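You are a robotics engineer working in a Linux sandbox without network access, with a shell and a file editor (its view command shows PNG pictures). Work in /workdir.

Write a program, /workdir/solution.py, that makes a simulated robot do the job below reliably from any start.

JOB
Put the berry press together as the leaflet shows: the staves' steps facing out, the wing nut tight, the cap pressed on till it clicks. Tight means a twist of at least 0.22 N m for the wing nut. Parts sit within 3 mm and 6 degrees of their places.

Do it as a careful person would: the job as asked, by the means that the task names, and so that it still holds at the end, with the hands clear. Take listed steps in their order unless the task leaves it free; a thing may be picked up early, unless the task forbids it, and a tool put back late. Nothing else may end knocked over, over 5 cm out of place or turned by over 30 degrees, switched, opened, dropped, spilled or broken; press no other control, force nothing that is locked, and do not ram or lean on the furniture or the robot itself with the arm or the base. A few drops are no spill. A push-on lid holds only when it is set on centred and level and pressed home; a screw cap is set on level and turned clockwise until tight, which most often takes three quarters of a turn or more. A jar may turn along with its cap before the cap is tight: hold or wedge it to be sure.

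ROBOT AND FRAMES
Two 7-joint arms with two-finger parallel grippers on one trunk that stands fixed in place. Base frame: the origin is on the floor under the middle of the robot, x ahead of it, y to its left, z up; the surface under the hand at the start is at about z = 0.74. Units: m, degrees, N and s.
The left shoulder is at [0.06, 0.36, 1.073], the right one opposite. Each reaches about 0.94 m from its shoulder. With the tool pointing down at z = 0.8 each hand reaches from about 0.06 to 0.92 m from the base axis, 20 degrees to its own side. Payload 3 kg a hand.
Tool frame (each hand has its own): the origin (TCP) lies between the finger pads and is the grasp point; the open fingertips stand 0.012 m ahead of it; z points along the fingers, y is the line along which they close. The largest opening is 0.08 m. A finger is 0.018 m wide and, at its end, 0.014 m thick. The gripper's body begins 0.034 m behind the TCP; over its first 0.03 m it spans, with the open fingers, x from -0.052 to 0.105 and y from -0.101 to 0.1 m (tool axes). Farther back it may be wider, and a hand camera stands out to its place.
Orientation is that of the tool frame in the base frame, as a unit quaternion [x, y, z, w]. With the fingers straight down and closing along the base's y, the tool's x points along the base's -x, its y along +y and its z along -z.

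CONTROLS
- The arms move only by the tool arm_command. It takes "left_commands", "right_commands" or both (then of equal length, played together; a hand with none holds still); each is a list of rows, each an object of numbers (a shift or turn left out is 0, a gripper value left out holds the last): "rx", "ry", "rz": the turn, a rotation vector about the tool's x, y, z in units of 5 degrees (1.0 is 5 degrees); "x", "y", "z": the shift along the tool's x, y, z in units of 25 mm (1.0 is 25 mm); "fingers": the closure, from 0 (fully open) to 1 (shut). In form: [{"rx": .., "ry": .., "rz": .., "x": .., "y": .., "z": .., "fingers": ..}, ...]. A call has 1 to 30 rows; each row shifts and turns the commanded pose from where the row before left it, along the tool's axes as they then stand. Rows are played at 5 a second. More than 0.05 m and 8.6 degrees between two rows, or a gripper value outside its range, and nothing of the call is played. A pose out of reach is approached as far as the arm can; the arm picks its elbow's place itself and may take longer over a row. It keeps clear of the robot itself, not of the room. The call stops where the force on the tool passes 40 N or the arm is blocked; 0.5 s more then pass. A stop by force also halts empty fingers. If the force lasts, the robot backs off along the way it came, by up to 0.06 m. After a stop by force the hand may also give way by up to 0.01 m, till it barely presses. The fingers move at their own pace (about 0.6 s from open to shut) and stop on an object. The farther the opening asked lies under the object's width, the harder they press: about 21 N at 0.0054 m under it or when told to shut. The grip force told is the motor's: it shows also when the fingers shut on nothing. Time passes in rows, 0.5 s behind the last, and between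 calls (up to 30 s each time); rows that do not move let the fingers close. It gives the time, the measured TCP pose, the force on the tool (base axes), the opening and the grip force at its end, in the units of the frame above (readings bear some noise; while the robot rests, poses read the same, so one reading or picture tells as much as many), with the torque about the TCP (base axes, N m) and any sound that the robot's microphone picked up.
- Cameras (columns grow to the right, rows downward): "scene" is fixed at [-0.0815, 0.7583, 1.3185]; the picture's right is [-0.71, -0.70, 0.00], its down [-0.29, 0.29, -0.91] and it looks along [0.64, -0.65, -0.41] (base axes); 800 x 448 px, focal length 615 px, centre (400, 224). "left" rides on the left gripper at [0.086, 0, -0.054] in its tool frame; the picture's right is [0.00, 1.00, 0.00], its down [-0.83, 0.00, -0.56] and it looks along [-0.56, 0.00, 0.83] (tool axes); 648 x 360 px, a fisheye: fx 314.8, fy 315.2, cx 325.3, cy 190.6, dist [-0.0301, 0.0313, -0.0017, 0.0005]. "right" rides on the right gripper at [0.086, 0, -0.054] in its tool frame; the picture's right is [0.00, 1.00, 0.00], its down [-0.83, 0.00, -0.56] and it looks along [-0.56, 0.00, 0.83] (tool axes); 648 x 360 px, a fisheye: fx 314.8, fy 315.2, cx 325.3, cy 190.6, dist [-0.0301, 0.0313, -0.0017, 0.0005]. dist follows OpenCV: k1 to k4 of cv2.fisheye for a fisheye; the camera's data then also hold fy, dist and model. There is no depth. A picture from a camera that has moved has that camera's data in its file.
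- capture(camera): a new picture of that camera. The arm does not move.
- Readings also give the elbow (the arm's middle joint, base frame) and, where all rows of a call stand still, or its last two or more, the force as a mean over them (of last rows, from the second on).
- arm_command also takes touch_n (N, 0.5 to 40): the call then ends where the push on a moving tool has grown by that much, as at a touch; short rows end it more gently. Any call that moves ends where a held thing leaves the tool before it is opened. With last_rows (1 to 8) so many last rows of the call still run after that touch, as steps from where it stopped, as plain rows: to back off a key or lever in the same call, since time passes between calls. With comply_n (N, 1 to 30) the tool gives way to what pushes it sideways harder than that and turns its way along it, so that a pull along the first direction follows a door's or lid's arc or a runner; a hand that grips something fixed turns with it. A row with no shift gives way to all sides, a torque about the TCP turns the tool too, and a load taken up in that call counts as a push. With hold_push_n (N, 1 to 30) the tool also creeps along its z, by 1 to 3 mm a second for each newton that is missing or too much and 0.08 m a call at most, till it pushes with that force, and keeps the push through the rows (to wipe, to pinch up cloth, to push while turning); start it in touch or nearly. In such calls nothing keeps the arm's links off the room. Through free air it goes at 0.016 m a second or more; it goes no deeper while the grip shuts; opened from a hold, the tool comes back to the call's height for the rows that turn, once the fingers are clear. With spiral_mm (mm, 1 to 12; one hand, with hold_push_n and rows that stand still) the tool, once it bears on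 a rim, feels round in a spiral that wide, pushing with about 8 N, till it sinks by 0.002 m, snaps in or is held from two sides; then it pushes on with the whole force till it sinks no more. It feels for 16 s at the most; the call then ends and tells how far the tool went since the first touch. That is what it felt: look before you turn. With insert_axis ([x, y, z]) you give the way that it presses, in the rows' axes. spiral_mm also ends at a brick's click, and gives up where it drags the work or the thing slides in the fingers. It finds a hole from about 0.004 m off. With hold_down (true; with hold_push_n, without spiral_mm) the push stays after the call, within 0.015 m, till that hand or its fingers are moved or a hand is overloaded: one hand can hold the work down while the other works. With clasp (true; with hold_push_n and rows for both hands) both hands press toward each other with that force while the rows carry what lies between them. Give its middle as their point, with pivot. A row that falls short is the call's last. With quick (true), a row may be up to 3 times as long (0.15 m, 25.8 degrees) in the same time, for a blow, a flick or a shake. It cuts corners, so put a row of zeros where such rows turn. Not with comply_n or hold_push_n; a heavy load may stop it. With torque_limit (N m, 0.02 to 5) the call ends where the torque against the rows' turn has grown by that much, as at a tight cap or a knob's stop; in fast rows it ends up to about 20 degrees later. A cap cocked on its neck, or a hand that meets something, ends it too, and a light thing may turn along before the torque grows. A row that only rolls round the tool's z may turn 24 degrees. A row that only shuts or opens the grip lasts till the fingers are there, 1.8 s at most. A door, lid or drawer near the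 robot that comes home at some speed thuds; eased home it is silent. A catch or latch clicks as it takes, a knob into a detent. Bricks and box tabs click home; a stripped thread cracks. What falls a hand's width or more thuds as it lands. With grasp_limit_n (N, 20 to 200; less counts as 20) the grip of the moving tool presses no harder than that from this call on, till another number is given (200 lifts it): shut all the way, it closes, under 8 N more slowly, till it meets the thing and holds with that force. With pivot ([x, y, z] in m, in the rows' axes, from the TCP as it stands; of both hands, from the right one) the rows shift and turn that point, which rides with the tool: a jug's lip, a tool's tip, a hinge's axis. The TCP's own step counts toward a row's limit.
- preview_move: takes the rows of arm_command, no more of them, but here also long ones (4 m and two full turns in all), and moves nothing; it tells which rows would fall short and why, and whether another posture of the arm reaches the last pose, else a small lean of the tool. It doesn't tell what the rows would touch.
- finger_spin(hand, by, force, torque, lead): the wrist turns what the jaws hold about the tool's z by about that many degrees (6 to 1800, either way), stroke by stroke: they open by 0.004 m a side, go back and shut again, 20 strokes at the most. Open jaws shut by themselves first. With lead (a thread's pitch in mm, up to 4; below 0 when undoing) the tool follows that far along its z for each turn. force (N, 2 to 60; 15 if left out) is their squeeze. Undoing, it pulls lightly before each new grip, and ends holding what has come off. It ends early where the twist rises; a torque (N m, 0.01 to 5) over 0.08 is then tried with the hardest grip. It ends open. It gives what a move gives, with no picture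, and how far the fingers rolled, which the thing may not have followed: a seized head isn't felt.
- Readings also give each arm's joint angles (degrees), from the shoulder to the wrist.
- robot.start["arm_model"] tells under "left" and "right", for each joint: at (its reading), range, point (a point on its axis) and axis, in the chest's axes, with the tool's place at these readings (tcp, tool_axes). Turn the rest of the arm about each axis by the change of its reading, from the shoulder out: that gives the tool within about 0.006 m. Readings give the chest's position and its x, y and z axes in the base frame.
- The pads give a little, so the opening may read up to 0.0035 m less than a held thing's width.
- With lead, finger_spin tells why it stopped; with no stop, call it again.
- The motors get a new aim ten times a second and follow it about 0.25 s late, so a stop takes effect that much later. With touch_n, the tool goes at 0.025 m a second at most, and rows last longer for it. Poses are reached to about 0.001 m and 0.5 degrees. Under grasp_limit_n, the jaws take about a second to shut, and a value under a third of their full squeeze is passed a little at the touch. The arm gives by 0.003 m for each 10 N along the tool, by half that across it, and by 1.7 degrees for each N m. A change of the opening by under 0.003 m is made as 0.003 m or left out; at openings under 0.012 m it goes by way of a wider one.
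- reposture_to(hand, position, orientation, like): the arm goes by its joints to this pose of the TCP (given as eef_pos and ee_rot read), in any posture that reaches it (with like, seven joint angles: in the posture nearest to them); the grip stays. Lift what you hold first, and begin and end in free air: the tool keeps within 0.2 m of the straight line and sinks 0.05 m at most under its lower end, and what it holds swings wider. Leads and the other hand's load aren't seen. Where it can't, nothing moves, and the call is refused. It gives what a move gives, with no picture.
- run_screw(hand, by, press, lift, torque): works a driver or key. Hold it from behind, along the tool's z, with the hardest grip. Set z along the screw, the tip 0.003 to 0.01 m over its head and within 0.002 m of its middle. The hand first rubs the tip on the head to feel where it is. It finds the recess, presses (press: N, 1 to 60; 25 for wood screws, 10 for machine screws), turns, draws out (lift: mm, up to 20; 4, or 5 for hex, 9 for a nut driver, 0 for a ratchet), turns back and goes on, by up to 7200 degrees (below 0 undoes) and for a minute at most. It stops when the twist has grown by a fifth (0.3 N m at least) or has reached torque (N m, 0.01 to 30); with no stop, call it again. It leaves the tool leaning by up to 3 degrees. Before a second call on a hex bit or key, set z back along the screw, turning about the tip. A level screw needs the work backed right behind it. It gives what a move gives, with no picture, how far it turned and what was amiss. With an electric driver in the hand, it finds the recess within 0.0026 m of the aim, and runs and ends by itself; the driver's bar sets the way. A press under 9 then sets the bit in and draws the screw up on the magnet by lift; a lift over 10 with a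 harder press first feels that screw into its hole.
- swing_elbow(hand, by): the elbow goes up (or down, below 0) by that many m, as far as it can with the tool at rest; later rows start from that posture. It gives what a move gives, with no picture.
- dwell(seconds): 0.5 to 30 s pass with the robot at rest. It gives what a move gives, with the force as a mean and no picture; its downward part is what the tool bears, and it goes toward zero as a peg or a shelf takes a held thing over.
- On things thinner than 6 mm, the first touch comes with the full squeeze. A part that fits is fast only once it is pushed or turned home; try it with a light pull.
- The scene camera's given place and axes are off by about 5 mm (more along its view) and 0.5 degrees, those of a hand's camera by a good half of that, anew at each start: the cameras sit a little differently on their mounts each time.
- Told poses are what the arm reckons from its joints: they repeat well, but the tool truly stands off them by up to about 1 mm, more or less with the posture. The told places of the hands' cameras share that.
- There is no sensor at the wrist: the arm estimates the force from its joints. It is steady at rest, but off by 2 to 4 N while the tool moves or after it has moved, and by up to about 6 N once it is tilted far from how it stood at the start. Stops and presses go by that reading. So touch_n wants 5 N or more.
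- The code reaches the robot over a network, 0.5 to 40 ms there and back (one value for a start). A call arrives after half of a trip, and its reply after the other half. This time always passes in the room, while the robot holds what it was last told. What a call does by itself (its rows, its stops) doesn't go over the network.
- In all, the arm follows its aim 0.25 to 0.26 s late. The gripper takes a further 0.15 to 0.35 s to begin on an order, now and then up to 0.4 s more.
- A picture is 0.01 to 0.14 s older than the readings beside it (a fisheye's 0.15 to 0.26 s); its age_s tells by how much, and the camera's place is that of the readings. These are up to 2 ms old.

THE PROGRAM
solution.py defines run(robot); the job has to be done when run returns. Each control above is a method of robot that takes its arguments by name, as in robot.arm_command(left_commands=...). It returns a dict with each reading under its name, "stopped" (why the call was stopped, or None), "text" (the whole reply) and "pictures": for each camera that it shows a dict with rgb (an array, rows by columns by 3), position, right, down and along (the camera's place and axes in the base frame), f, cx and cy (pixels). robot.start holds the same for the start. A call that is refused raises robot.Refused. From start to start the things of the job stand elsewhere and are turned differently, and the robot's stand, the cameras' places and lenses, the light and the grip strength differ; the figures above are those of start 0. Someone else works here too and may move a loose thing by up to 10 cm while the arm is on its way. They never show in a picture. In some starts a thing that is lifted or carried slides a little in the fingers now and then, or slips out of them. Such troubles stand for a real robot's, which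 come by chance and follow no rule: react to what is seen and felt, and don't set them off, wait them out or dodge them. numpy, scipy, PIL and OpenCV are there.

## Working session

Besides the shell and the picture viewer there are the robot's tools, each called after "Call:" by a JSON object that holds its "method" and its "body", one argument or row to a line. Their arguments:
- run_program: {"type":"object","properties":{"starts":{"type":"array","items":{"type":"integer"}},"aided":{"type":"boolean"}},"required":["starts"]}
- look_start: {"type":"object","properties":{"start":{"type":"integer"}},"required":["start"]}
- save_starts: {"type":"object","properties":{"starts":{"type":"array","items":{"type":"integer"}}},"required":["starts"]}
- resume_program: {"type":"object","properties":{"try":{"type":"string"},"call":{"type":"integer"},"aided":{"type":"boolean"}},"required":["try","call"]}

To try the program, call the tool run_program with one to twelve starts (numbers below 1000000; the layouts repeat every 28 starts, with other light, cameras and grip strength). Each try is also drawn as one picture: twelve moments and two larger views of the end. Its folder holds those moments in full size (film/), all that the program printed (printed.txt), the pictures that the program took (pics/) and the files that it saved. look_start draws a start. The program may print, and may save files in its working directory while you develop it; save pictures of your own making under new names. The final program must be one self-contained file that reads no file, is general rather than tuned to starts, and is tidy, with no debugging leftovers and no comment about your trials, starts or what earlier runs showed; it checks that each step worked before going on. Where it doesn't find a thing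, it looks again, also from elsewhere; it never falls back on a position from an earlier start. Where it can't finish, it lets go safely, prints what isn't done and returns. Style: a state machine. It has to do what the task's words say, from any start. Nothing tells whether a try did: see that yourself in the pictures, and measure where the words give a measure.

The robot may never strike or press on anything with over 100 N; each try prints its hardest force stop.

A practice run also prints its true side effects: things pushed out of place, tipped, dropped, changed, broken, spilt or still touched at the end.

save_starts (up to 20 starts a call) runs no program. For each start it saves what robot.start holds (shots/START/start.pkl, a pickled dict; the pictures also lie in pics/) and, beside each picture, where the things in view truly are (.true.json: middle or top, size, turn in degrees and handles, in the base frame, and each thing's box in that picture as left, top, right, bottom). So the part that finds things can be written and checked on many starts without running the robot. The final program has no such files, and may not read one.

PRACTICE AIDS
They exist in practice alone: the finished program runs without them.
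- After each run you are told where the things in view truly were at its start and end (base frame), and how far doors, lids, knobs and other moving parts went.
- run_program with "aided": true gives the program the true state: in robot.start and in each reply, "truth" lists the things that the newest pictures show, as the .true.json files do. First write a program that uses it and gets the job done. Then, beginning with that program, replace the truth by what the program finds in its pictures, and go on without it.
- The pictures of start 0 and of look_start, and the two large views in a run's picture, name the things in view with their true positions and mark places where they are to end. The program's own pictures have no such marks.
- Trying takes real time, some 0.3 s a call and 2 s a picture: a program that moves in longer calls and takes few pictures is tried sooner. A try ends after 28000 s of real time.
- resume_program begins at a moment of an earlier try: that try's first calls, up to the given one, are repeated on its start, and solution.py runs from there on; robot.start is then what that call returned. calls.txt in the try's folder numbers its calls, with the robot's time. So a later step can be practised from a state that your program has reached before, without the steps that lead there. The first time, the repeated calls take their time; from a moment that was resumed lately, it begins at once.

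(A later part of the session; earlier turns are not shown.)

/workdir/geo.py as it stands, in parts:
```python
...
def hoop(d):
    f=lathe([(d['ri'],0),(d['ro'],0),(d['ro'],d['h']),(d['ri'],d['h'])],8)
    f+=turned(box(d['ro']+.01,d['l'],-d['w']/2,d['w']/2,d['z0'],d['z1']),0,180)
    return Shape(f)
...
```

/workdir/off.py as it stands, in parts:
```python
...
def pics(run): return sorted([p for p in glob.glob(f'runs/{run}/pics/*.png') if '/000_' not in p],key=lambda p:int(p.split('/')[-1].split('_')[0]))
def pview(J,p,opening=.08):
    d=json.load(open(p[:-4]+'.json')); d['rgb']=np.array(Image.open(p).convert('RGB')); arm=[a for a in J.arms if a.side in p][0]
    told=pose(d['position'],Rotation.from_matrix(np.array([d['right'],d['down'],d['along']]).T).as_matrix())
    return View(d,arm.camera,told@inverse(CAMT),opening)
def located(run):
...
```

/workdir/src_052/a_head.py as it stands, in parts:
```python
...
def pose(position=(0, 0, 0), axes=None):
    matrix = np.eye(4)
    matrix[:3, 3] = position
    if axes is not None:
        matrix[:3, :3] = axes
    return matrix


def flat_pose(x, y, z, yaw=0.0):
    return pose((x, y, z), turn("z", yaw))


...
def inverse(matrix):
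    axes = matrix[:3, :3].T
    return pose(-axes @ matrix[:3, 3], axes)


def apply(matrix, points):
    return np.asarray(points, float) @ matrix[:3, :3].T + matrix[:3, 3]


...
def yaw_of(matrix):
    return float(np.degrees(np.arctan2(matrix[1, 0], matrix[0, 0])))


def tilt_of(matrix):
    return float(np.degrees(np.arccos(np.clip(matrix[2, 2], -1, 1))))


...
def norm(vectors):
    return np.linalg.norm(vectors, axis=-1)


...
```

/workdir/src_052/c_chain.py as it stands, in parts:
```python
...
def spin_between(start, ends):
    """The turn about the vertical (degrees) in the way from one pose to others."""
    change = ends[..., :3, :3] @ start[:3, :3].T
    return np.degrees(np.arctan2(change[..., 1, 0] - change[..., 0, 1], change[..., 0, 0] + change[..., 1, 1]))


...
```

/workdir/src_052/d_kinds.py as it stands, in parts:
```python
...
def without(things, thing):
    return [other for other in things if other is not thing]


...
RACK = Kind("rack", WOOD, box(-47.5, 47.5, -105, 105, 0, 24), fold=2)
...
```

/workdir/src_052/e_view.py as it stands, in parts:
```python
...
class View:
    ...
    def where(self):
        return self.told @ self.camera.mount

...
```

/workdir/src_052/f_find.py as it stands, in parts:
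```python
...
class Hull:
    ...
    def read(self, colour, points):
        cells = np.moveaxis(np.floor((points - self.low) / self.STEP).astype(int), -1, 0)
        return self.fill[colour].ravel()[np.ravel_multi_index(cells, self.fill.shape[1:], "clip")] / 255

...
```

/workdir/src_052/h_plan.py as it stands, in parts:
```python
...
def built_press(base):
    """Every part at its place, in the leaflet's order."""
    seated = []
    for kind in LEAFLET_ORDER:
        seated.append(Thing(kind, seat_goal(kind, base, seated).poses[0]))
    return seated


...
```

View /workdir/runs/052_start236/film.png

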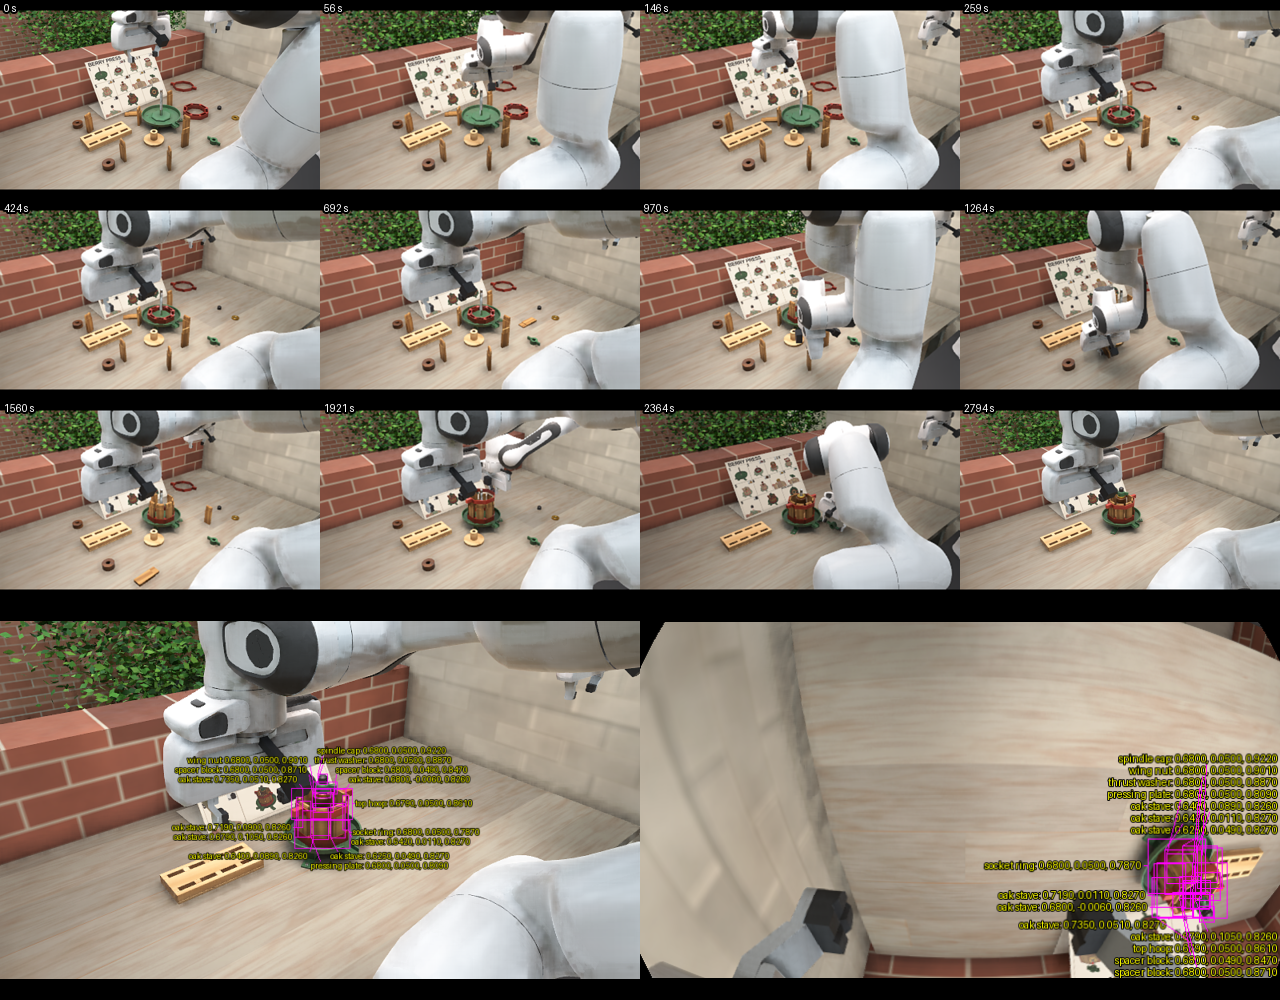

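Call:
{"method": "run_program", "body": {
  "starts": [238,239,240,241,242,243,244,245,246,247,248,249]
}}

```text
start 238: the program ran to its end; ended at 1188 s after 485 calls; force stops 0; side effects: none; picture: runs/054_start238/film.png
truly, at the start (base frame, m): socket ring middle [0.552, -0.203, 0.752], turned -144.0 degrees; oak stave middle [0.712, 0.463, 0.787], turned -3.0 degrees; oak stave middle [0.892, 0.281, 0.787], turned 176.0 degrees; oak stave middle [0.783, 0.403, 0.787], turned 49.0 degrees; oak stave middle [0.532, -0.057, 0.787], turned -4.0 degrees; oak stave middle [0.793, 0.038, 0.787], turned 65.0 degrees; oak stave middle [0.907, 0.349, 0.787], turned 74.0 degrees; oak stave middle [0.857, -0.102, 0.787], turned -56.0 degrees; oak stave middle [0.69, -0.184, 0.787], turned 12.0 degrees; top hoop middle [0.834, -0.351, 0.749], turned -172.0 degrees; pressing plate middle [0.525, 0.269, 0.766], turned -124.0 degrees; spacer block middle [0.635, 0.194, 0.752], turned 19.0 degrees; spacer block middle [0.654, 0.325, 0.752], turned 22.0 degrees; thrust washer middle [0.704, -0.517, 0.744], turned -75.0 degrees; wing nut middle [0.671, -0.432, 0.75], turned 27.0 degrees; spindle cap middle [0.643, -0.352, 0.749], turned -82.0 degrees
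truly, at the end (base frame, m): socket ring middle [0.73, -0.05, 0.787], turned -135.0 degrees; oak stave middle [0.785, -0.05, 0.827], turned 0.0 degrees; oak stave middle [0.674, -0.051, 0.826], turned -180.0 degrees; oak stave middle [0.691, -0.011, 0.827], turned 135.0 degrees; oak stave middle [0.73, -0.106, 0.826], turned -90.0 degrees; oak stave middle [0.73, 0.005, 0.827], turned 90.0 degrees; oak stave middle [0.768, -0.011, 0.826], turned 45.0 degrees; oak stave middle [0.691, -0.09, 0.826], turned -135.0 degrees; oak stave middle [0.769, -0.089, 0.827], turned -45.0 degrees; top hoop middle [0.73, -0.05, 0.861], turned -91.0 degrees; pressing plate middle [0.73, -0.05, 0.809], turned -120.0 degrees; spacer block middle [0.73, -0.05, 0.847], turned -10.0 degrees; spacer block middle [0.73, -0.05, 0.871], turned -18.0 degrees; thrust washer middle [0.731, -0.05, 0.887], turned -60.0 degrees; wing nut middle [0.73, -0.05, 0.901], turned 65.0 degrees; spindle cap middle [0.73, -0.05, 0.924], turned -52.0 degrees
grasp: the fingers didn't close on the top hoop
The press is together.

start 239: the program ran to its end; ended at 1397 s after 570 calls; force stops 0; side effects: none; picture: runs/054_start239/film.png
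truly, at the start (base frame, m): socket ring middle [0.435, -0.201, 0.752], turned -84.0 degrees; oak stave middle [0.656, 0.295, 0.787], turned 152.0 degrees; oak stave middle [0.719, 0.179, 0.787], turned 17.0 degrees; oak stave middle [0.549, 0.217, 0.787], turned -157.0 degrees; oak stave middle [0.611, 0.296, 0.787], turned -42.0 degrees; oak stave middle [0.829, 0.449, 0.787], turned -16.0 degrees; oak stave middle [0.812, -0.046, 0.787], turned 17.0 degrees; oak stave middle [0.843, 0.312, 0.787], turned -168.0 degrees; oak stave middle [0.639, 0.208, 0.787], turned -176.0 degrees; top hoop middle [0.891, -0.275, 0.749], turned 155.0 degrees; pressing plate middle [0.576, 0.427, 0.766], turned -5.0 degrees; spacer block middle [0.755, 0.527, 0.752], turned -138.0 degrees; spacer block middle [0.432, 0.229, 0.752], turned -26.0 degrees; thrust washer middle [0.707, -0.438, 0.744], turned 30.0 degrees; wing nut middle [0.637, -0.29, 0.75], turned 7.0 degrees; spindle cap middle [0.688, -0.165, 0.749], turned -134.0 degrees
truly, at the end (base frame, m): socket ring middle [0.68, 0.05, 0.787], turned -45.0 degrees; oak stave middle [0.719, 0.089, 0.827], turned 45.0 degrees; oak stave middle [0.735, 0.05, 0.827], turned 0.0 degrees; oak stave middle [0.641, 0.089, 0.827], turned 135.0 degrees; oak stave middle [0.64, 0.011, 0.826], turned -135.0 degrees; oak stave middle [0.719, 0.011, 0.826], turned -45.0 degrees; oak stave middle [0.68, 0.105, 0.826], turned 90.0 degrees; oak stave middle [0.624, 0.05, 0.826], turned 180.0 degrees; oak stave middle [0.68, -0.005, 0.826], turned -90.0 degrees; top hoop middle [0.678, 0.05, 0.861], turned -90.0 degrees; pressing plate middle [0.68, 0.05, 0.809], turned -38.0 degrees; spacer block middle [0.68, 0.05, 0.871], turned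 -168.0 degrees; spacer block middle [0.68, 0.049, 0.847], turned -66.0 degrees; thrust washer middle [0.681, 0.05, 0.887], turned 46.0 degrees; wing nut middle [0.68, 0.05, 0.901], turned 72.0 degrees; spindle cap middle [0.68, 0.05, 0.922], turned -118.0 degrees
carry: the part slipped out of the fingers
line_up: the part slipped out of the fingers
The press is together.

start 240: the program ran to its end; ended at 1089 s after 436 calls; force stops 0; side effects: none; picture: runs/054_start240/film.png
truly, at the start (base frame, m): socket ring middle [0.441, -0.28, 0.752], turned 22.0 degrees; oak stave middle [0.873, 0.231, 0.787], turned 146.0 degrees; oak stave middle [0.386, 0.137, 0.787], turned 15.0 degrees; oak stave middle [0.619, 0.268, 0.787], turned -111.0 degrees; oak stave middle [0.555, 0.077, 0.787], turned 164.0 degrees; oak stave middle [0.833, 0.087, 0.787], turned -98.0 degrees; oak stave middle [0.642, 0.065, 0.787], turned -3.0 degrees; oak stave middle [0.765, -0.013, 0.787], turned 120.0 degrees; oak stave middle [0.847, -0.098, 0.787], turned -13.0 degrees; top hoop middle [0.758, -0.324, 0.749], turned -17.0 degrees; pressing plate middle [0.517, -0.031, 0.766], turned 36.0 degrees; spacer block middle [0.676, 0.386, 0.752], turned -112.0 degrees; spacer block middle [0.611, 0.167, 0.752], turned 90.0 degrees; thrust washer middle [0.462, -0.407, 0.744], turned 124.0 degrees; wing nut middle [0.629, -0.597, 0.75], turned -16.0 degrees; spindle cap middle [0.785, -0.481, 0.749], turned -153.0 degrees
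truly, at the end (base frame, m): socket ring middle [0.68, -0.1, 0.787], turned 90.0 degrees; oak stave middle [0.64, -0.061, 0.826], turned 135.0 degrees; oak stave middle [0.719, -0.061, 0.826], turned 45.0 degrees; oak stave middle [0.719, -0.14, 0.826], turned -45.0 degrees; oak stave middle [0.624, -0.1, 0.826], turned -180.0 degrees; oak stave middle [0.641, -0.14, 0.826], turned -135.0 degrees; oak stave middle [0.68, -0.156, 0.826], turned -90.0 degrees; oak stave middle [0.68, -0.045, 0.826], turned 90.0 degrees; oak stave middle [0.735, -0.1, 0.826], turned 0.0 degrees; top hoop middle [0.679, -0.101, 0.861], turned 90.0 degrees; pressing plate middle [0.68, -0.1, 0.809], turned 45.0 degrees; spacer block middle [0.681, -0.099, 0.871], turned -151.0 degrees; spacer block middle [0.679, -0.1, 0.847], turned 63.0 degrees; thrust washer middle [0.68, -0.099, 0.887], turned 137.0 degrees; wing nut middle [0.68, -0.1, 0.901], turned 61.0 degrees; spindle cap middle [0.68, -0.1, 0.922], turned -128.0 degrees
reach_down: the hand met something over the top hoop
The press is together.

start 241: the program ran to its end; ended at 1680 s after 702 calls; force stops 0; side effects: none; picture: runs/054_start241/film.png
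truly, at the start (base frame, m): socket ring middle [0.611, -0.197, 0.752], turned -68.0 degrees; oak stave middle [0.806, 0.044, 0.787], turned -97.0 degrees; oak stave middle [0.75, 0.45, 0.787], turned 104.0 degrees; oak stave middle [0.833, 0.175, 0.787], turned -109.0 degrees; oak stave middle [0.512, 0.302, 0.787], turned 45.0 degrees; oak stave middle [0.581, 0.427, 0.787], turned -130.0 degrees; oak stave middle [0.901, 0.385, 0.787], turned 161.0 degrees; oak stave middle [0.475, 0.027, 0.787], turned -154.0 degrees; oak stave middle [0.797, -0.073, 0.787], turned -27.0 degrees; top hoop middle [0.796, -0.287, 0.749], turned -86.0 degrees; pressing plate middle [0.606, 0.23, 0.766], turned -166.0 degrees; spacer block middle [0.579, 0.494, 0.752], turned -51.0 degrees; spacer block middle [0.625, 0.339, 0.752], turned -114.0 degrees; thrust washer middle [0.58, -0.374, 0.744], turned 174.0 degrees; wing nut middle [0.815, -0.432, 0.75], turned 86.0 degrees; spindle cap middle [0.44, -0.152, 0.749], turned -57.0 degrees
truly, at the end (base frame, m): socket ring middle [0.68, 0.0, 0.787], turned -45.0 degrees; oak stave middle [0.68, -0.055, 0.827], turned -89.0 degrees; oak stave middle [0.719, 0.04, 0.826], turned 45.0 degrees; oak stave middle [0.735, 0.0, 0.826], turned 0.0 degrees; oak stave middle [0.719, -0.039, 0.827], turned -44.0 degrees; oak stave middle [0.68, 0.056, 0.826], turned 90.0 degrees; oak stave middle [0.641, 0.039, 0.826], turned 136.0 degrees; oak stave middle [0.64, -0.039, 0.826], turned -135.0 degrees; oak stave middle [0.624, 0.0, 0.826], turned -180.0 degrees; top hoop middle [0.679, 0.002, 0.861], turned -89.0 degrees; pressing plate middle [0.681, 0.0, 0.809], turned 163.0 degrees; spacer block middle [0.68, 0.001, 0.847],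 turned -88.0 degrees; spacer block middle [0.68, 0.0, 0.871], turned -149.0 degrees; thrust washer middle [0.681, 0.0, 0.887], turned 174.0 degrees; wing nut middle [0.68, 0.0, 0.901], turned 75.0 degrees; spindle cap middle [0.68, 0.0, 0.922], turned -26.0 degrees
reach_down: the hand met something over the socket ring
carry: the part slipped out of the fingers
try_again: the stave won't go in
carry: the part slipped out of the fingers
carry: the part slipped out of the fingers
The press is together.

start 242: the program ran to its end; ended at 1163 s after 470 calls; force stops 0; side effects: none; picture: runs/054_start242/film.png
truly, at the start (base frame, m): socket ring middle [0.458, -0.195, 0.752], turned 56.0 degrees; oak stave middle [0.859, 0.226, 0.787], turned -16.0 degrees; oak stave middle [0.765, 0.374, 0.787], turned 148.0 degrees; oak stave middle [0.52, 0.011, 0.787], turned 135.0 degrees; oak stave middle [0.779, -0.131, 0.787], turned 156.0 degrees; oak stave middle [0.842, 0.024, 0.787], turned 6.0 degrees; oak stave middle [0.539, 0.295, 0.787], turned -63.0 degrees; oak stave middle [0.52, 0.063, 0.787], turned 138.0 degrees; oak stave middle [0.71, 0.353, 0.787], turned -43.0 degrees; top hoop middle [0.742, -0.298, 0.749], turned 75.0 degrees; pressing plate middle [0.602, 0.175, 0.766], turned 54.0 degrees; spacer block middle [0.786, -0.022, 0.752], turned 149.0 degrees; spacer block middle [0.625, 0.348, 0.752], turned -3.0 degrees; thrust washer middle [0.766, -0.584, 0.744], turned 24.0 degrees; wing nut middle [0.457, -0.509, 0.75], turned 131.0 degrees; spindle cap middle [0.695, -0.446, 0.749], turned 7.0 degrees
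truly, at the end (base frame, m): socket ring middle [0.68, -0.1, 0.787], turned 90.0 degrees; oak stave middle [0.625, -0.1, 0.826], turned 180.0 degrees; oak stave middle [0.719, -0.061, 0.826], turned 45.0 degrees; oak stave middle [0.735, -0.1, 0.826], turned 0.0 degrees; oak stave middle [0.68, -0.045, 0.826], turned 90.0 degrees; oak stave middle [0.68, -0.155, 0.826], turned -90.0 degrees; oak stave middle [0.641, -0.14, 0.826], turned -135.0 degrees; oak stave middle [0.641, -0.061, 0.826], turned 135.0 degrees; oak stave middle [0.719, -0.139, 0.826], turned -45.0 degrees; top hoop middle [0.679, -0.1, 0.861], turned 90.0 degrees; pressing plate middle [0.68, -0.1, 0.809], turned 34.0 degrees; spacer block middle [0.68, -0.099, 0.871], turned 138.0 degrees; spacer block middle [0.68, -0.1, 0.847], turned -44.0 degrees; thrust washer middle [0.68, -0.1, 0.887], turned 69.0 degrees; wing nut middle [0.68, -0.1, 0.901], turned -124.0 degrees; spindle cap middle [0.68, -0.1, 0.922], turned 52.0 degrees
approach: there is no clear way
The press is together.

start 243: the program ran to its end; ended at 1034 s after 422 calls; force stops 0; side effects: none; picture: runs/054_start243/film.png
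truly, at the start (base frame, m): socket ring middle [0.403, -0.038, 0.752], turned 130.0 degrees; oak stave middle [0.602, 0.145, 0.787], turned 171.0 degrees; oak stave middle [0.62, 0.475, 0.787], turned 15.0 degrees; oak stave middle [0.563, 0.082, 0.787], turned -47.0 degrees; oak stave middle [0.639, 0.422, 0.787], turned -21.0 degrees; oak stave middle [0.8, 0.189, 0.787], turned 70.0 degrees; oak stave middle [0.763, 0.146, 0.787], turned -59.0 degrees; oak stave middle [0.56, -0.04, 0.787], turned 168.0 degrees; oak stave middle [0.623, 0.337, 0.787], turned -100.0 degrees; top hoop middle [0.756, -0.14, 0.749], turned -4.0 degrees; pressing plate middle [0.48, 0.214, 0.766], turned -11.0 degrees; spacer block middle [0.587, 0.262, 0.752], turned 70.0 degrees; spacer block middle [0.929, 0.381, 0.752], turned -57.0 degrees; thrust washer middle [0.759, -0.269, 0.744], turned 87.0 degrees; wing nut middle [0.69, -0.36, 0.75], turned 88.0 degrees; spindle cap middle [0.603, -0.327, 0.749], turned 69.0 degrees
truly, at the end (base frame, m): socket ring middle [0.68, 0.049, 0.787], turned -180.0 degrees; oak stave middle [0.625, 0.05, 0.827], turned -180.0 degrees; oak stave middle [0.719, 0.089, 0.826], turned 45.0 degrees; oak stave middle [0.72, 0.01, 0.826], turned -45.0 degrees; oak stave middle [0.641, 0.01, 0.827], turned -135.0 degrees; oak stave middle [0.641, 0.088, 0.826], turned 135.0 degrees; oak stave middle [0.68, -0.006, 0.827], turned -90.0 degrees; oak stave middle [0.68, 0.105, 0.826], turned 90.0 degrees; oak stave middle [0.736, 0.05, 0.826], turned 0.0 degrees; top hoop middle [0.681, 0.051, 0.861], turned 90.0 degrees; pressing plate middle [0.68, 0.05, 0.809], turned -4.0 degrees; spacer block middle [0.68, 0.05, 0.871], turned 40.0 degrees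; spacer block middle [0.68, 0.05, 0.847], turned -100.0 degrees; thrust washer middle [0.68, 0.05, 0.887], turned 103.0 degrees; wing nut middle [0.68, 0.05, 0.901], turned 73.0 degrees; spindle cap middle [0.68, 0.05, 0.922], turned 99.0 degrees
The press is together.

start 244: the program ran to its end; ended at 1056 s after 423 calls; force stops 0; side effects: none; picture: runs/054_start244/film.png
truly, at the start (base frame, m): socket ring middle [0.465, -0.338, 0.752], turned -130.0 degrees; oak stave middle [0.474, 0.384, 0.787], turned -176.0 degrees; oak stave middle [0.826, 0.21, 0.787], turned -60.0 degrees; oak stave middle [0.565, 0.189, 0.787], turned -10.0 degrees; oak stave middle [0.636, 0.223, 0.787], turned -42.0 degrees; oak stave middle [0.585, 0.101, 0.787], turned 47.0 degrees; oak stave middle [0.69, 0.356, 0.787], turned 83.0 degrees; oak stave middle [0.862, 0.281, 0.787], turned 161.0 degrees; oak stave middle [0.768, 0.023, 0.787], turned -114.0 degrees; top hoop middle [0.779, -0.231, 0.749], turned 97.0 degrees; pressing plate middle [0.526, -0.02, 0.766], turned 173.0 degrees; spacer block middle [0.523, 0.103, 0.752], turned 12.0 degrees; spacer block middle [0.4, 0.22, 0.752], turned -87.0 degrees; thrust washer middle [0.477, -0.134, 0.744], turned -58.0 degrees; wing nut middle [0.621, -0.217, 0.75], turned -35.0 degrees; spindle cap middle [0.647, -0.447, 0.749], turned -80.0 degrees
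truly, at the end (base frame, m): socket ring middle [0.68, -0.05, 0.787], turned -45.0 degrees; oak stave middle [0.624, -0.049, 0.827], turned 180.0 degrees; oak stave middle [0.719, -0.089, 0.826], turned -45.0 degrees; oak stave middle [0.735, -0.05, 0.826], turned 0.0 degrees; oak stave middle [0.64, -0.089, 0.826], turned -135.0 degrees; oak stave middle [0.719, -0.011, 0.827], turned 45.0 degrees; oak stave middle [0.641, -0.011, 0.827], turned 135.0 degrees; oak stave middle [0.68, 0.006, 0.827], turned 90.0 degrees; oak stave middle [0.679, -0.105, 0.826], turned -90.0 degrees; top hoop middle [0.681, -0.051, 0.861], turned 90.0 degrees; pressing plate middle [0.68, -0.049, 0.809], turned 157.0 degrees; spacer block middle [0.68, -0.05, 0.871], turned 17.0 degrees; spacer block middle [0.68, -0.05, 0.847], turned -88.0 degrees; thrust washer middle [0.681, -0.05, 0.887], turned -43.0 degrees; wing nut middle [0.68, -0.05, 0.901], turned -83.0 degrees; spindle cap middle [0.68, -0.05, 0.922], turned -54.0 degrees
grasp: the fingers didn't close on the cap
The press is together.

start 245: the program ran to its end; ended at 989 s after 394 calls; force stops 0; side effects: none; picture: runs/054_start245/film.png
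truly, at the start (base frame, m): socket ring middle [0.647, -0.46, 0.752], turned -62.0 degrees; oak stave middle [0.563, 0.355, 0.787], turned 95.0 degrees; oak stave middle [0.843, 0.278, 0.787], turned -81.0 degrees; oak stave middle [0.813, 0.083, 0.787], turned 42.0 degrees; oak stave middle [0.949, 0.337, 0.787], turned 179.0 degrees; oak stave middle [0.738, 0.129, 0.787], turned 92.0 degrees; oak stave middle [0.827, 0.161, 0.787], turned 17.0 degrees; oak stave middle [0.42, 0.161, 0.787], turned 15.0 degrees; oak stave middle [0.477, 0.058, 0.787], turned -1.0 degrees; top hoop middle [0.662, -0.158, 0.749], turned 16.0 degrees; pressing plate middle [0.599, 0.162, 0.766], turned 80.0 degrees; spacer block middle [0.605, 0.301, 0.752], turned 96.0 degrees; spacer block middle [0.498, 0.484, 0.752], turned -11.0 degrees; thrust washer middle [0.691, -0.305, 0.744], turned 67.0 degrees; wing nut middle [0.524, -0.292, 0.75], turned 32.0 degrees; spindle cap middle [0.511, -0.109, 0.749], turned -102.0 degrees
truly, at the end (base frame, m): socket ring middle [0.68, 0.0, 0.787], turned -1.0 degrees; oak stave middle [0.642, 0.039, 0.827], turned 134.0 degrees; oak stave middle [0.625, 0.001, 0.827], turned 179.0 degrees; oak stave middle [0.68, -0.056, 0.826], turned -91.0 degrees; oak stave middle [0.681, 0.054, 0.827], turned 89.0 degrees; oak stave middle [0.641, -0.039, 0.826], turned -135.0 degrees; oak stave middle [0.735, -0.001, 0.827], turned 0.0 degrees; oak stave middle [0.72, 0.038, 0.826], turned 44.0 degrees; oak stave middle [0.719, -0.04, 0.827], turned -46.0 degrees; top hoop middle [0.679, 0.0, 0.861], turned 90.0 degrees; pressing plate middle [0.68, 0.0, 0.809], turned 71.0 degrees; spacer block middle [0.68, 0.001, 0.871], turned 66.0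 degrees; spacer block middle [0.68, 0.0, 0.847], turned -52.0 degrees; thrust washer middle [0.68, 0.001, 0.887], turned 82.0 degrees; wing nut middle [0.68, 0.0, 0.901], turned 74.0 degrees; spindle cap middle [0.68, 0.0, 0.922], turned -102.0 degrees
The press is together.

start 246: the program ran to its end; ended at 1496 s after 624 calls; force stops 0; side effects: none; picture: runs/054_start246/film.png
truly, at the start (base frame, m): socket ring middle [0.446, -0.179, 0.752], turned -114.0 degrees; oak stave middle [0.459, 0.162, 0.787], turned -89.0 degrees; oak stave middle [0.814, -0.033, 0.787], turned -172.0 degrees; oak stave middle [0.481, 0.202, 0.787], turned -136.0 degrees; oak stave middle [0.826, 0.066, 0.787], turned -33.0 degrees; oak stave middle [0.82, 0.122, 0.787], turned -98.0 degrees; oak stave middle [0.497, 0.353, 0.787], turned -175.0 degrees; oak stave middle [0.766, 0.42, 0.787], turned 12.0 degrees; oak stave middle [0.59, 0.356, 0.787], turned 53.0 degrees; top hoop middle [0.889, -0.323, 0.749], turned 169.0 degrees; pressing plate middle [0.59, 0.202, 0.766], turned 111.0 degrees; spacer block middle [0.877, 0.349, 0.752], turned -155.0 degrees; spacer block middle [0.583, 0.474, 0.752], turned -142.0 degrees; thrust washer middle [0.534, -0.328, 0.744], turned -167.0 degrees; wing nut middle [0.685, -0.248, 0.75], turned 175.0 degrees; spindle cap middle [0.663, -0.352, 0.749], turned 7.0 degrees
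truly, at the end (base frame, m): socket ring middle [0.68, 0.0, 0.787], turned -45.0 degrees; oak stave middle [0.719, 0.039, 0.827], turned 45.0 degrees; oak stave middle [0.735, 0.001, 0.826], turned 0.0 degrees; oak stave middle [0.719, -0.039, 0.827], turned -45.0 degrees; oak stave middle [0.624, -0.001, 0.826], turned -180.0 degrees; oak stave middle [0.68, -0.055, 0.827], turned -89.0 degrees; oak stave middle [0.641, 0.038, 0.827], turned 135.0 degrees; oak stave middle [0.642, -0.04, 0.826], turned -135.0 degrees; oak stave middle [0.679, 0.054, 0.827], turned 90.0 degrees; top hoop middle [0.68, -0.003, 0.861], turned -90.0 degrees; pressing plate middle [0.68, 0.0, 0.809], turned 89.0 degrees; spacer block middle [0.68, 0.001, 0.847], turned 145.0 degrees; spacer block middle [0.68, 0.0, 0.871], turned 178.0 degrees; thrust washer middle [0.68, 0.0, 0.887], turned -150.0 degrees; wing nut middle [0.68, 0.0, 0.901], turned 166.0 degrees; spindle cap middle [0.68, 0.0, 0.922], turned 82.0 degrees
carry: the part slipped out of the fingers
carry: the part slipped out of the fingers
grasp: the fingers didn't close on the wing nut
The press is together.

start 247: the program ran to its end; ended at 1034 s after 421 calls; force stops 0; side effects: none; picture: runs/054_start247/film.png
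truly, at the start (base frame, m): socket ring middle [0.511, -0.106, 0.752], turned -14.0 degrees; oak stave middle [0.783, 0.496, 0.787], turned 63.0 degrees; oak stave middle [0.411, 0.299, 0.787], turned 116.0 degrees; oak stave middle [0.891, 0.358, 0.787], turned 75.0 degrees; oak stave middle [0.59, 0.332, 0.787], turned -71.0 degrees; oak stave middle [0.839, 0.291, 0.787], turned 118.0 degrees; oak stave middle [0.807, 0.169, 0.787], turned 40.0 degrees; oak stave middle [0.732, 0.176, 0.787], turned -91.0 degrees; oak stave middle [0.797, 0.111, 0.787], turned 157.0 degrees; top hoop middle [0.854, -0.311, 0.749], turned 33.0 degrees; pressing plate middle [0.507, 0.044, 0.766], turned 98.0 degrees; spacer block middle [0.506, 0.473, 0.752], turned 111.0 degrees; spacer block middle [0.57, 0.159, 0.752], turned 110.0 degrees; thrust washer middle [0.689, -0.328, 0.744], turned -74.0 degrees; wing nut middle [0.502, -0.323, 0.75], turned -21.0 degrees; spindle cap middle [0.79, -0.071, 0.749], turned -147.0 degrees
truly, at the end (base frame, m): socket ring middle [0.679, 0.05, 0.787], turned 90.0 degrees; oak stave middle [0.718, 0.011, 0.826], turned -46.0 degrees; oak stave middle [0.641, 0.09, 0.826], turned 134.0 degrees; oak stave middle [0.719, 0.089, 0.826], turned 45.0 degrees; oak stave middle [0.735, 0.05, 0.826], turned 0.0 degrees; oak stave middle [0.624, 0.051, 0.827], turned 179.0 degrees; oak stave middle [0.68, 0.106, 0.826], turned 89.0 degrees; oak stave middle [0.679, -0.005, 0.826], turned -91.0 degrees; oak stave middle [0.64, 0.011, 0.827], turned -136.0 degrees; top hoop middle [0.68, 0.051, 0.861], turned 88.0 degrees; pressing plate middle [0.68, 0.05, 0.809], turned 90.0 degrees; spacer block middle [0.68, 0.05, 0.847], turned 68.0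 degrees; spacer block middle [0.679, 0.05, 0.871], turned 112.0 degrees; thrust washer middle [0.68, 0.051, 0.887], turned -74.0 degrees; wing nut middle [0.68, 0.05, 0.901], turned 75.0 degrees; spindle cap middle [0.68, 0.05, 0.922], turned -166.0 degrees
carry: the part slipped out of the fingers
The press is together.

start 248: the program ran to its end; ended at 1949 s after 832 calls; force stops 0; side effects: none; picture: runs/054_start248/film.png
truly, at the start (base frame, m): socket ring middle [0.463, -0.31, 0.752], turned 111.0 degrees; oak stave middle [0.646, 0.289, 0.787], turned 176.0 degrees; oak stave middle [0.643, 0.435, 0.787], turned -17.0 degrees; oak stave middle [0.832, 0.253, 0.787], turned 121.0 degrees; oak stave middle [0.399, 0.03, 0.787], turned -154.0 degrees; oak stave middle [0.643, 0.062, 0.787], turned 115.0 degrees; oak stave middle [0.82, 0.02, 0.787], turned -17.0 degrees; oak stave middle [0.813, -0.114, 0.787], turned 86.0 degrees; oak stave middle [0.566, 0.116, 0.787], turned -129.0 degrees; top hoop middle [0.716, -0.334, 0.749], turned 101.0 degrees; pressing plate middle [0.531, -0.048, 0.766], turned 76.0 degrees; spacer block middle [0.702, 0.403, 0.752], turned 17.0 degrees; spacer block middle [0.642, 0.205, 0.752], turned -19.0 degrees; thrust washer middle [0.796, -0.182, 0.744], turned -14.0 degrees; wing nut middle [0.54, -0.513, 0.75], turned -131.0 degrees; spindle cap middle [0.647, -0.492, 0.749], turned 174.0 degrees
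truly, at the end (base frame, m): socket ring middle [0.68, -0.05, 0.787], turned -180.0 degrees; oak stave middle [0.718, -0.01, 0.826], turned 45.0 degrees; oak stave middle [0.719, -0.089, 0.826], turned -45.0 degrees; oak stave middle [0.641, -0.011, 0.827], turned 135.0 degrees; oak stave middle [0.624, -0.05, 0.827], turned -180.0 degrees; oak stave middle [0.735, -0.05, 0.826], turned 1.0 degrees; oak stave middle [0.68, -0.105, 0.826], turned -90.0 degrees; oak stave middle [0.679, 0.005, 0.826], turned 91.0 degrees; oak stave middle [0.641, -0.09, 0.826], turned -135.0 degrees; top hoop middle [0.681, -0.051, 0.861], turned 90.0 degrees; pressing plate middle [0.68, -0.05, 0.809], turned 138.0 degrees; spacer block middle [0.68, -0.05, 0.871], turned -13.0 degrees; spacer block middle [0.68, -0.05, 0.847], turned -63.0 degrees; thrust washer middle [0.68, -0.051, 0.887], turned 61.0 degrees; wing nut middle [0.68, -0.05, 0.901], turned 138.0 degrees; spindle cap middle [0.68, -0.05, 0.922], turned -128.0 degrees
check: the stave isn't seen in its place
carry: the part slipped out of the fingers
carry: the part slipped out of the fingers
carry: the part slipped out of the fingers
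grasp: the fingers didn't close on the wing nut
The press is together.

start 249: the program ran to its end; ended at 932 s after 372 calls; force stops 0; side effects: none; picture: runs/054_start249/film.png
truly, at the start (base frame, m): socket ring middle [0.391, -0.098, 0.752], turned -63.0 degrees; oak stave middle [0.565, -0.039, 0.787], turned -172.0 degrees; oak stave middle [0.861, 0.29, 0.787], turned 120.0 degrees; oak stave middle [0.769, 0.069, 0.787], turned -106.0 degrees; oak stave middle [0.623, 0.159, 0.787], turned 169.0 degrees; oak stave middle [0.628, 0.344, 0.787], turned -57.0 degrees; oak stave middle [0.821, 0.218, 0.787], turned 103.0 degrees; oak stave middle [0.424, 0.283, 0.787], turned 34.0 degrees; oak stave middle [0.505, 0.127, 0.787], turned 9.0 degrees; top hoop middle [0.788, -0.406, 0.749], turned -55.0 degrees; pressing plate middle [0.527, 0.265, 0.766], turned 156.0 degrees; spacer block middle [0.701, 0.461, 0.752], turned 71.0 degrees; spacer block middle [0.612, 0.468, 0.752], turned -66.0 degrees; thrust washer middle [0.568, -0.269, 0.744], turned 139.0 degrees; wing nut middle [0.579, -0.411, 0.75], turned -72.0 degrees; spindle cap middle [0.779, -0.236, 0.749], turned 71.0 degrees
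truly, at the end (base frame, m): socket ring middle [0.68, 0.0, 0.787], turned -90.0 degrees; oak stave middle [0.641, -0.039, 0.827], turned -135.0 degrees; oak stave middle [0.641, 0.039, 0.827], turned 135.0 degrees; oak stave middle [0.719, -0.039, 0.826], turned -45.0 degrees; oak stave middle [0.68, 0.056, 0.827], turned 90.0 degrees; oak stave middle [0.735, 0.0, 0.826], turned 0.0 degrees; oak stave middle [0.625, 0.0, 0.827], turned 180.0 degrees; oak stave middle [0.68, -0.055, 0.826], turned -90.0 degrees; oak stave middle [0.719, 0.039, 0.827], turned 45.0 degrees; top hoop middle [0.681, -0.001, 0.861], turned 90.0 degrees; pressing plate middle [0.679, 0.0, 0.809], turned 126.0 degrees; spacer block middle [0.68, 0.0, 0.871], turned 31.0 degrees; spacer block middle [0.68, 0.0, 0.847], turned -107.0 degrees; thrust washer middle [0.68, 0.0, 0.887], turned 154.0 degrees; wing nut middle [0.68, 0.0, 0.901], turned -106.0 degrees; spindle cap middle [0.68, 0.0, 0.922], turned 88.0 degrees
The press is together.
```

```bash
cd /workdir; tail -45 runs/054_start246/calls.txt | awk '{printf "%s:%s:%s  ", $1,$2,substr($4,1,5)} END {print ""}'; cat > t57.py <<'E'
exec(open('off.py').read())
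np.set_printoptions(suppress=True,precision=1,linewidth=250)
for run in sys.argv[1:]:
    J=located(run); B=built_press(J.base); print(run,J.base.where[:3,3]*1000,round(yaw_of(J.base.where),1))
    B[14].where=flat_pose(*J.base.where[:2,3],NUT_TIGHT_Z,-106)
    pickle.dump([[(t.kind.name,t.where) for t in x] for x in(J.fixed,B,[t for t in J.loose if t.kind is RACK])],open(f'runs/{run}/world_999.pkl','wb'))
    P=pics(run)
    for p in P[40:]:
        v=pview(J,p); t=v.tool
        if norm(t[:2,3]-J.base.where[:2,3])<.002 and 180-tilt_of(t)<1 and .975<t[2,3]<1.0:
            J.seated=B if p in P[-6:] else B[:10]; hoop=B[9]
            seen,base=(fit(x,[v],without(J.things,x),SIDEWAYS) for x in(hoop,J.base))
            shift=apply(base.where@inverse(J.base.where),hoop.middle)-seen.middle
            print(' ',p[-13:],t[:3,3]*1000,'spin',round(float(spin_between(pose(axes=DOWN),t))),'hoop',(seen.middle-hoop.middle)*1000,'base',(base.middle-J.base.middle)*1000,'off',-shift*1000,round(norm(shift)*1000,1))
E
(python t57.py 054_start246 054_start241 > o1.txt 2>&1 &); python t57.py 054_start239 052_start233 > o2.txt 2>&1; sleep 20; cat o1.txt o2.txt; sed -n '/^HOOP/,+5p;/^STAVE/,+4p' src/d_kinds.py
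```

```text
580:1417.0:arm_c  581:1418.8:arm_c  582:1425.9:arm_c  583:1427.0:arm_c  584:1427.1:captu  585:1433.3:arm_c  586:1434.5:arm_c  587:1438.5:arm_c  588:1438.5:captu  589:1440.8:arm_c  590:1440.8:captu  591:1443.8:arm_c  592:1445.5:arm_c  593:1445.5:captu  594:1448.9:arm_c  595:1448.9:captu  596:1451.8:arm_c  597:1451.8:captu  598:1453.7:arm_c  599:1453.7:captu  600:1457.1:arm_c  601:1457.1:captu  602:1459.7:arm_c  603:1461.4:arm_c  604:1461.4:captu  605:1464.9:arm_c  606:1464.9:captu  607:1467.8:arm_c  608:1467.8:captu  609:1469.1:arm_c  610:1470.8:arm_c  611:1470.8:captu  612:1473.5:arm_c  613:1474.7:arm_c  614:1476.4:arm_c  615:1480.2:arm_c  616:1482.4:arm_c  617:1483.7:arm_c  618:1485.7:arm_c  619:1488.0:arm_c  620:1489.3:arm_c  621:1490.9:arm_c  622:1492.3:arm_c  623:1492.3:captu  624:1496.4:arm_c  
054_start246 [680.8  -0.  740. ] 0.2
  381_right.png [681.1  -0.7 983.2] spin 75 hoop [ 1.1 -0.9  0. ] base [ 0.5 -0.7 -0. ] off [ 0.6 -0.1 -0. ] 0.6
  /390_left.png [680.8  -0.5 999.3] spin -75 hoop [-0.6 -2.4  0. ] base [-0.7  0.   0. ] off [ 0.1 -2.4 -0. ] 2.4
  /392_left.png [680.4  -0.5 982.8] spin -75 hoop [-0.5 -2.6  0. ] base [-0.8 -0.1  0. ] off [ 0.2 -2.5 -0. ] 2.5
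  557_right.png [681.5  -0.  975.1] spin 75 hoop [ 0.1 -0.5  0. ] base [ 0.1 -0.6  0. ] off [-0.1  0.1 -0. ] 0.1
  645_right.png [681.3  -0.5 986.3] spin 119 hoop [ 0.1 -0.2  0. ] base [ 0.5 -0.4 -0. ] off [-0.4  0.3 -0. ] 0.5
  651_right.png [681.7   0.1 986.9] spin 120 hoop [ 0.1 -1.1  0. ] base [ 0.8 -0.2  0. ] off [-0.7 -0.9 -0. ] 1.1
  664_right.png [680.1   1.1 976.9] spin 120 hoop [ 0.4 -1.4  0. ] base [ 0.4 -0.3 -0. ] off [-0.1 -1.1 -0. ] 1.1
  676_right.png [680.8  -0.3 983.5] spin 75 hoop [ 0.8 -0.4  0. ] base [ 0.2 -0.3  0. ] off [ 0.5 -0.  -0. ] 0.5
054_start241 [679.   0. 740.] -0.1
  526_right.png [678.    0.1 982.9] spin 75 hoop [-1.7  2.   0. ] base [-1.   0.2  0. ] off [-0.7  1.7  0. ] 1.8
  /583_left.png [679.3   0.4 983.6] spin -75 hoop [-0.7  1.7  0. ] base [ 0.3 -0.1  0. ] off [-1.   1.7  0. ] 2.0
  653_right.png [678.8   0.2 976.1] spin 75 hoop [-1.5  1.9  0. ] base [-0.8  0.2  0. ] off [-0.7  1.7  0. ] 1.9
  /748_left.png [679.6  -0.4 975.4] spin -75 hoop [0.1 1.4 0. ] base [ 0.6 -0.1  0. ] off [-0.6  1.5  0. ] 1.6
  /758_left.png [679.4   0.4 982.8] spin -75 hoop [-0.4  1.4  0. ] base [ 0.3 -0.2  0. ] off [-0.7  1.6  0. ] 1.7
054_start239 [679.1  49.8 740. ] -0.1
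  436_right.png [677.8  49.  982.9] spin 80 hoop [-2.  0.  0.] base [-0.5  0.   0. ] off [-1.5 -0.  -0. ] 1.5
  /444_left.png [678.6  50.7 999.2] spin -75 hoop [-1.7  0.2  0. ] base [0.1 0.2 0. ] off [-1.8 -0.  -0. ] 1.8
  /446_left.png [678.9  50.4 982.6] spin -75 hoop [-1.7 -0.3  0. ] base [ 0.2 -0.1  0. ] off [-1.9 -0.2 -0. ] 1.9
  517_right.png [678.1  49.6 975.6] spin 80 hoop [-2.3 -0.2  0. ] base [-0.6 -0.   0. ] off [-1.7 -0.2  0. ] 1.7
  623_right.png [677.7  50.1 983.5] spin 80 hoop [-2.2  0.   0. ] base [-0.5  0.   0. ] off [-1.6 -0.  -0. ] 1.6
052_start233 [680.  -50.2 740. ] -0.1
  296_right.png [679.5 -51.2 983.6] spin 70 hoop [ 0.9 -0.5  0. ] base [ 0.2 -0.8  0. ] off [0.7 0.3 0. ] 0.8
  /307_left.png [679.4 -49.5 983.8] spin -75 hoop [-0.4 -1.3  0. ] base [-0.5  0.5  0. ] off [ 0.1 -1.8  0. ] 1.8
  381_right.png [679.7 -50.9 975.3] spin 70 hoop [ 0.7 -0.5  0. ] base [ 0.2 -0.8  0. ] off [0.5 0.4 0. ] 0.6
  473_right.png [679.  -51.3 975.6] spin 75 hoop [ 1.3 -1.7  0. ] base [ 0.1 -0.7  0. ] off [ 1.1 -1.   0. ] 1.5
  483_right.png [678.7 -51.5 982.6] spin 70 hoop [ 0.9 -0.7  0. ] base [ 0.1 -0.9  0. ] off [0.8 0.2 0. ] 0.8
STAVE = Kind("stave", WOOD,
             prism([(-5.5, 0), (5.5, 0), (5.5, 74), (2, 74), (2, 90), (-0.5, 95), (-5.5, 95)], -17.1, 17.1),
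             rests=((0, 0), (0, 90), (180, 90), (90, 90), (270, 90)))
HOOP = Kind("top hoop", RED, tube(59.4, 62.5, 18, 8) + turned(box(62.6, 87.3, -7, 7, 1, 17.2), 0, 180),
HOOP = Kind("top hoop", RED, tube(59.4, 62.5, 18, 8) + turned(box(62.6, 87.3, -7, 7, 1, 17.2), 0, 180),
            fold=2, reversible=True)
            fold=2, reversible=True)
PLATE = Kind("pressing plate", WOOD, lathe([(7.6, 0), (45, 0), (45, 12), (16, 12), (16, 52), (7.6, 52)], 32),
             fold=24, rests=((0, 0), (0, 126), (0, 180)))
SPACER = Kind("spacer", WALNUT, tube(7.5, 24, 24), fold=24, reversible=True, rests=((0, 0), (0, 90)))
WASHER = Kind("washer", BRASS, tube(8.5, 19, 8), fold=24, reversible=True)
```

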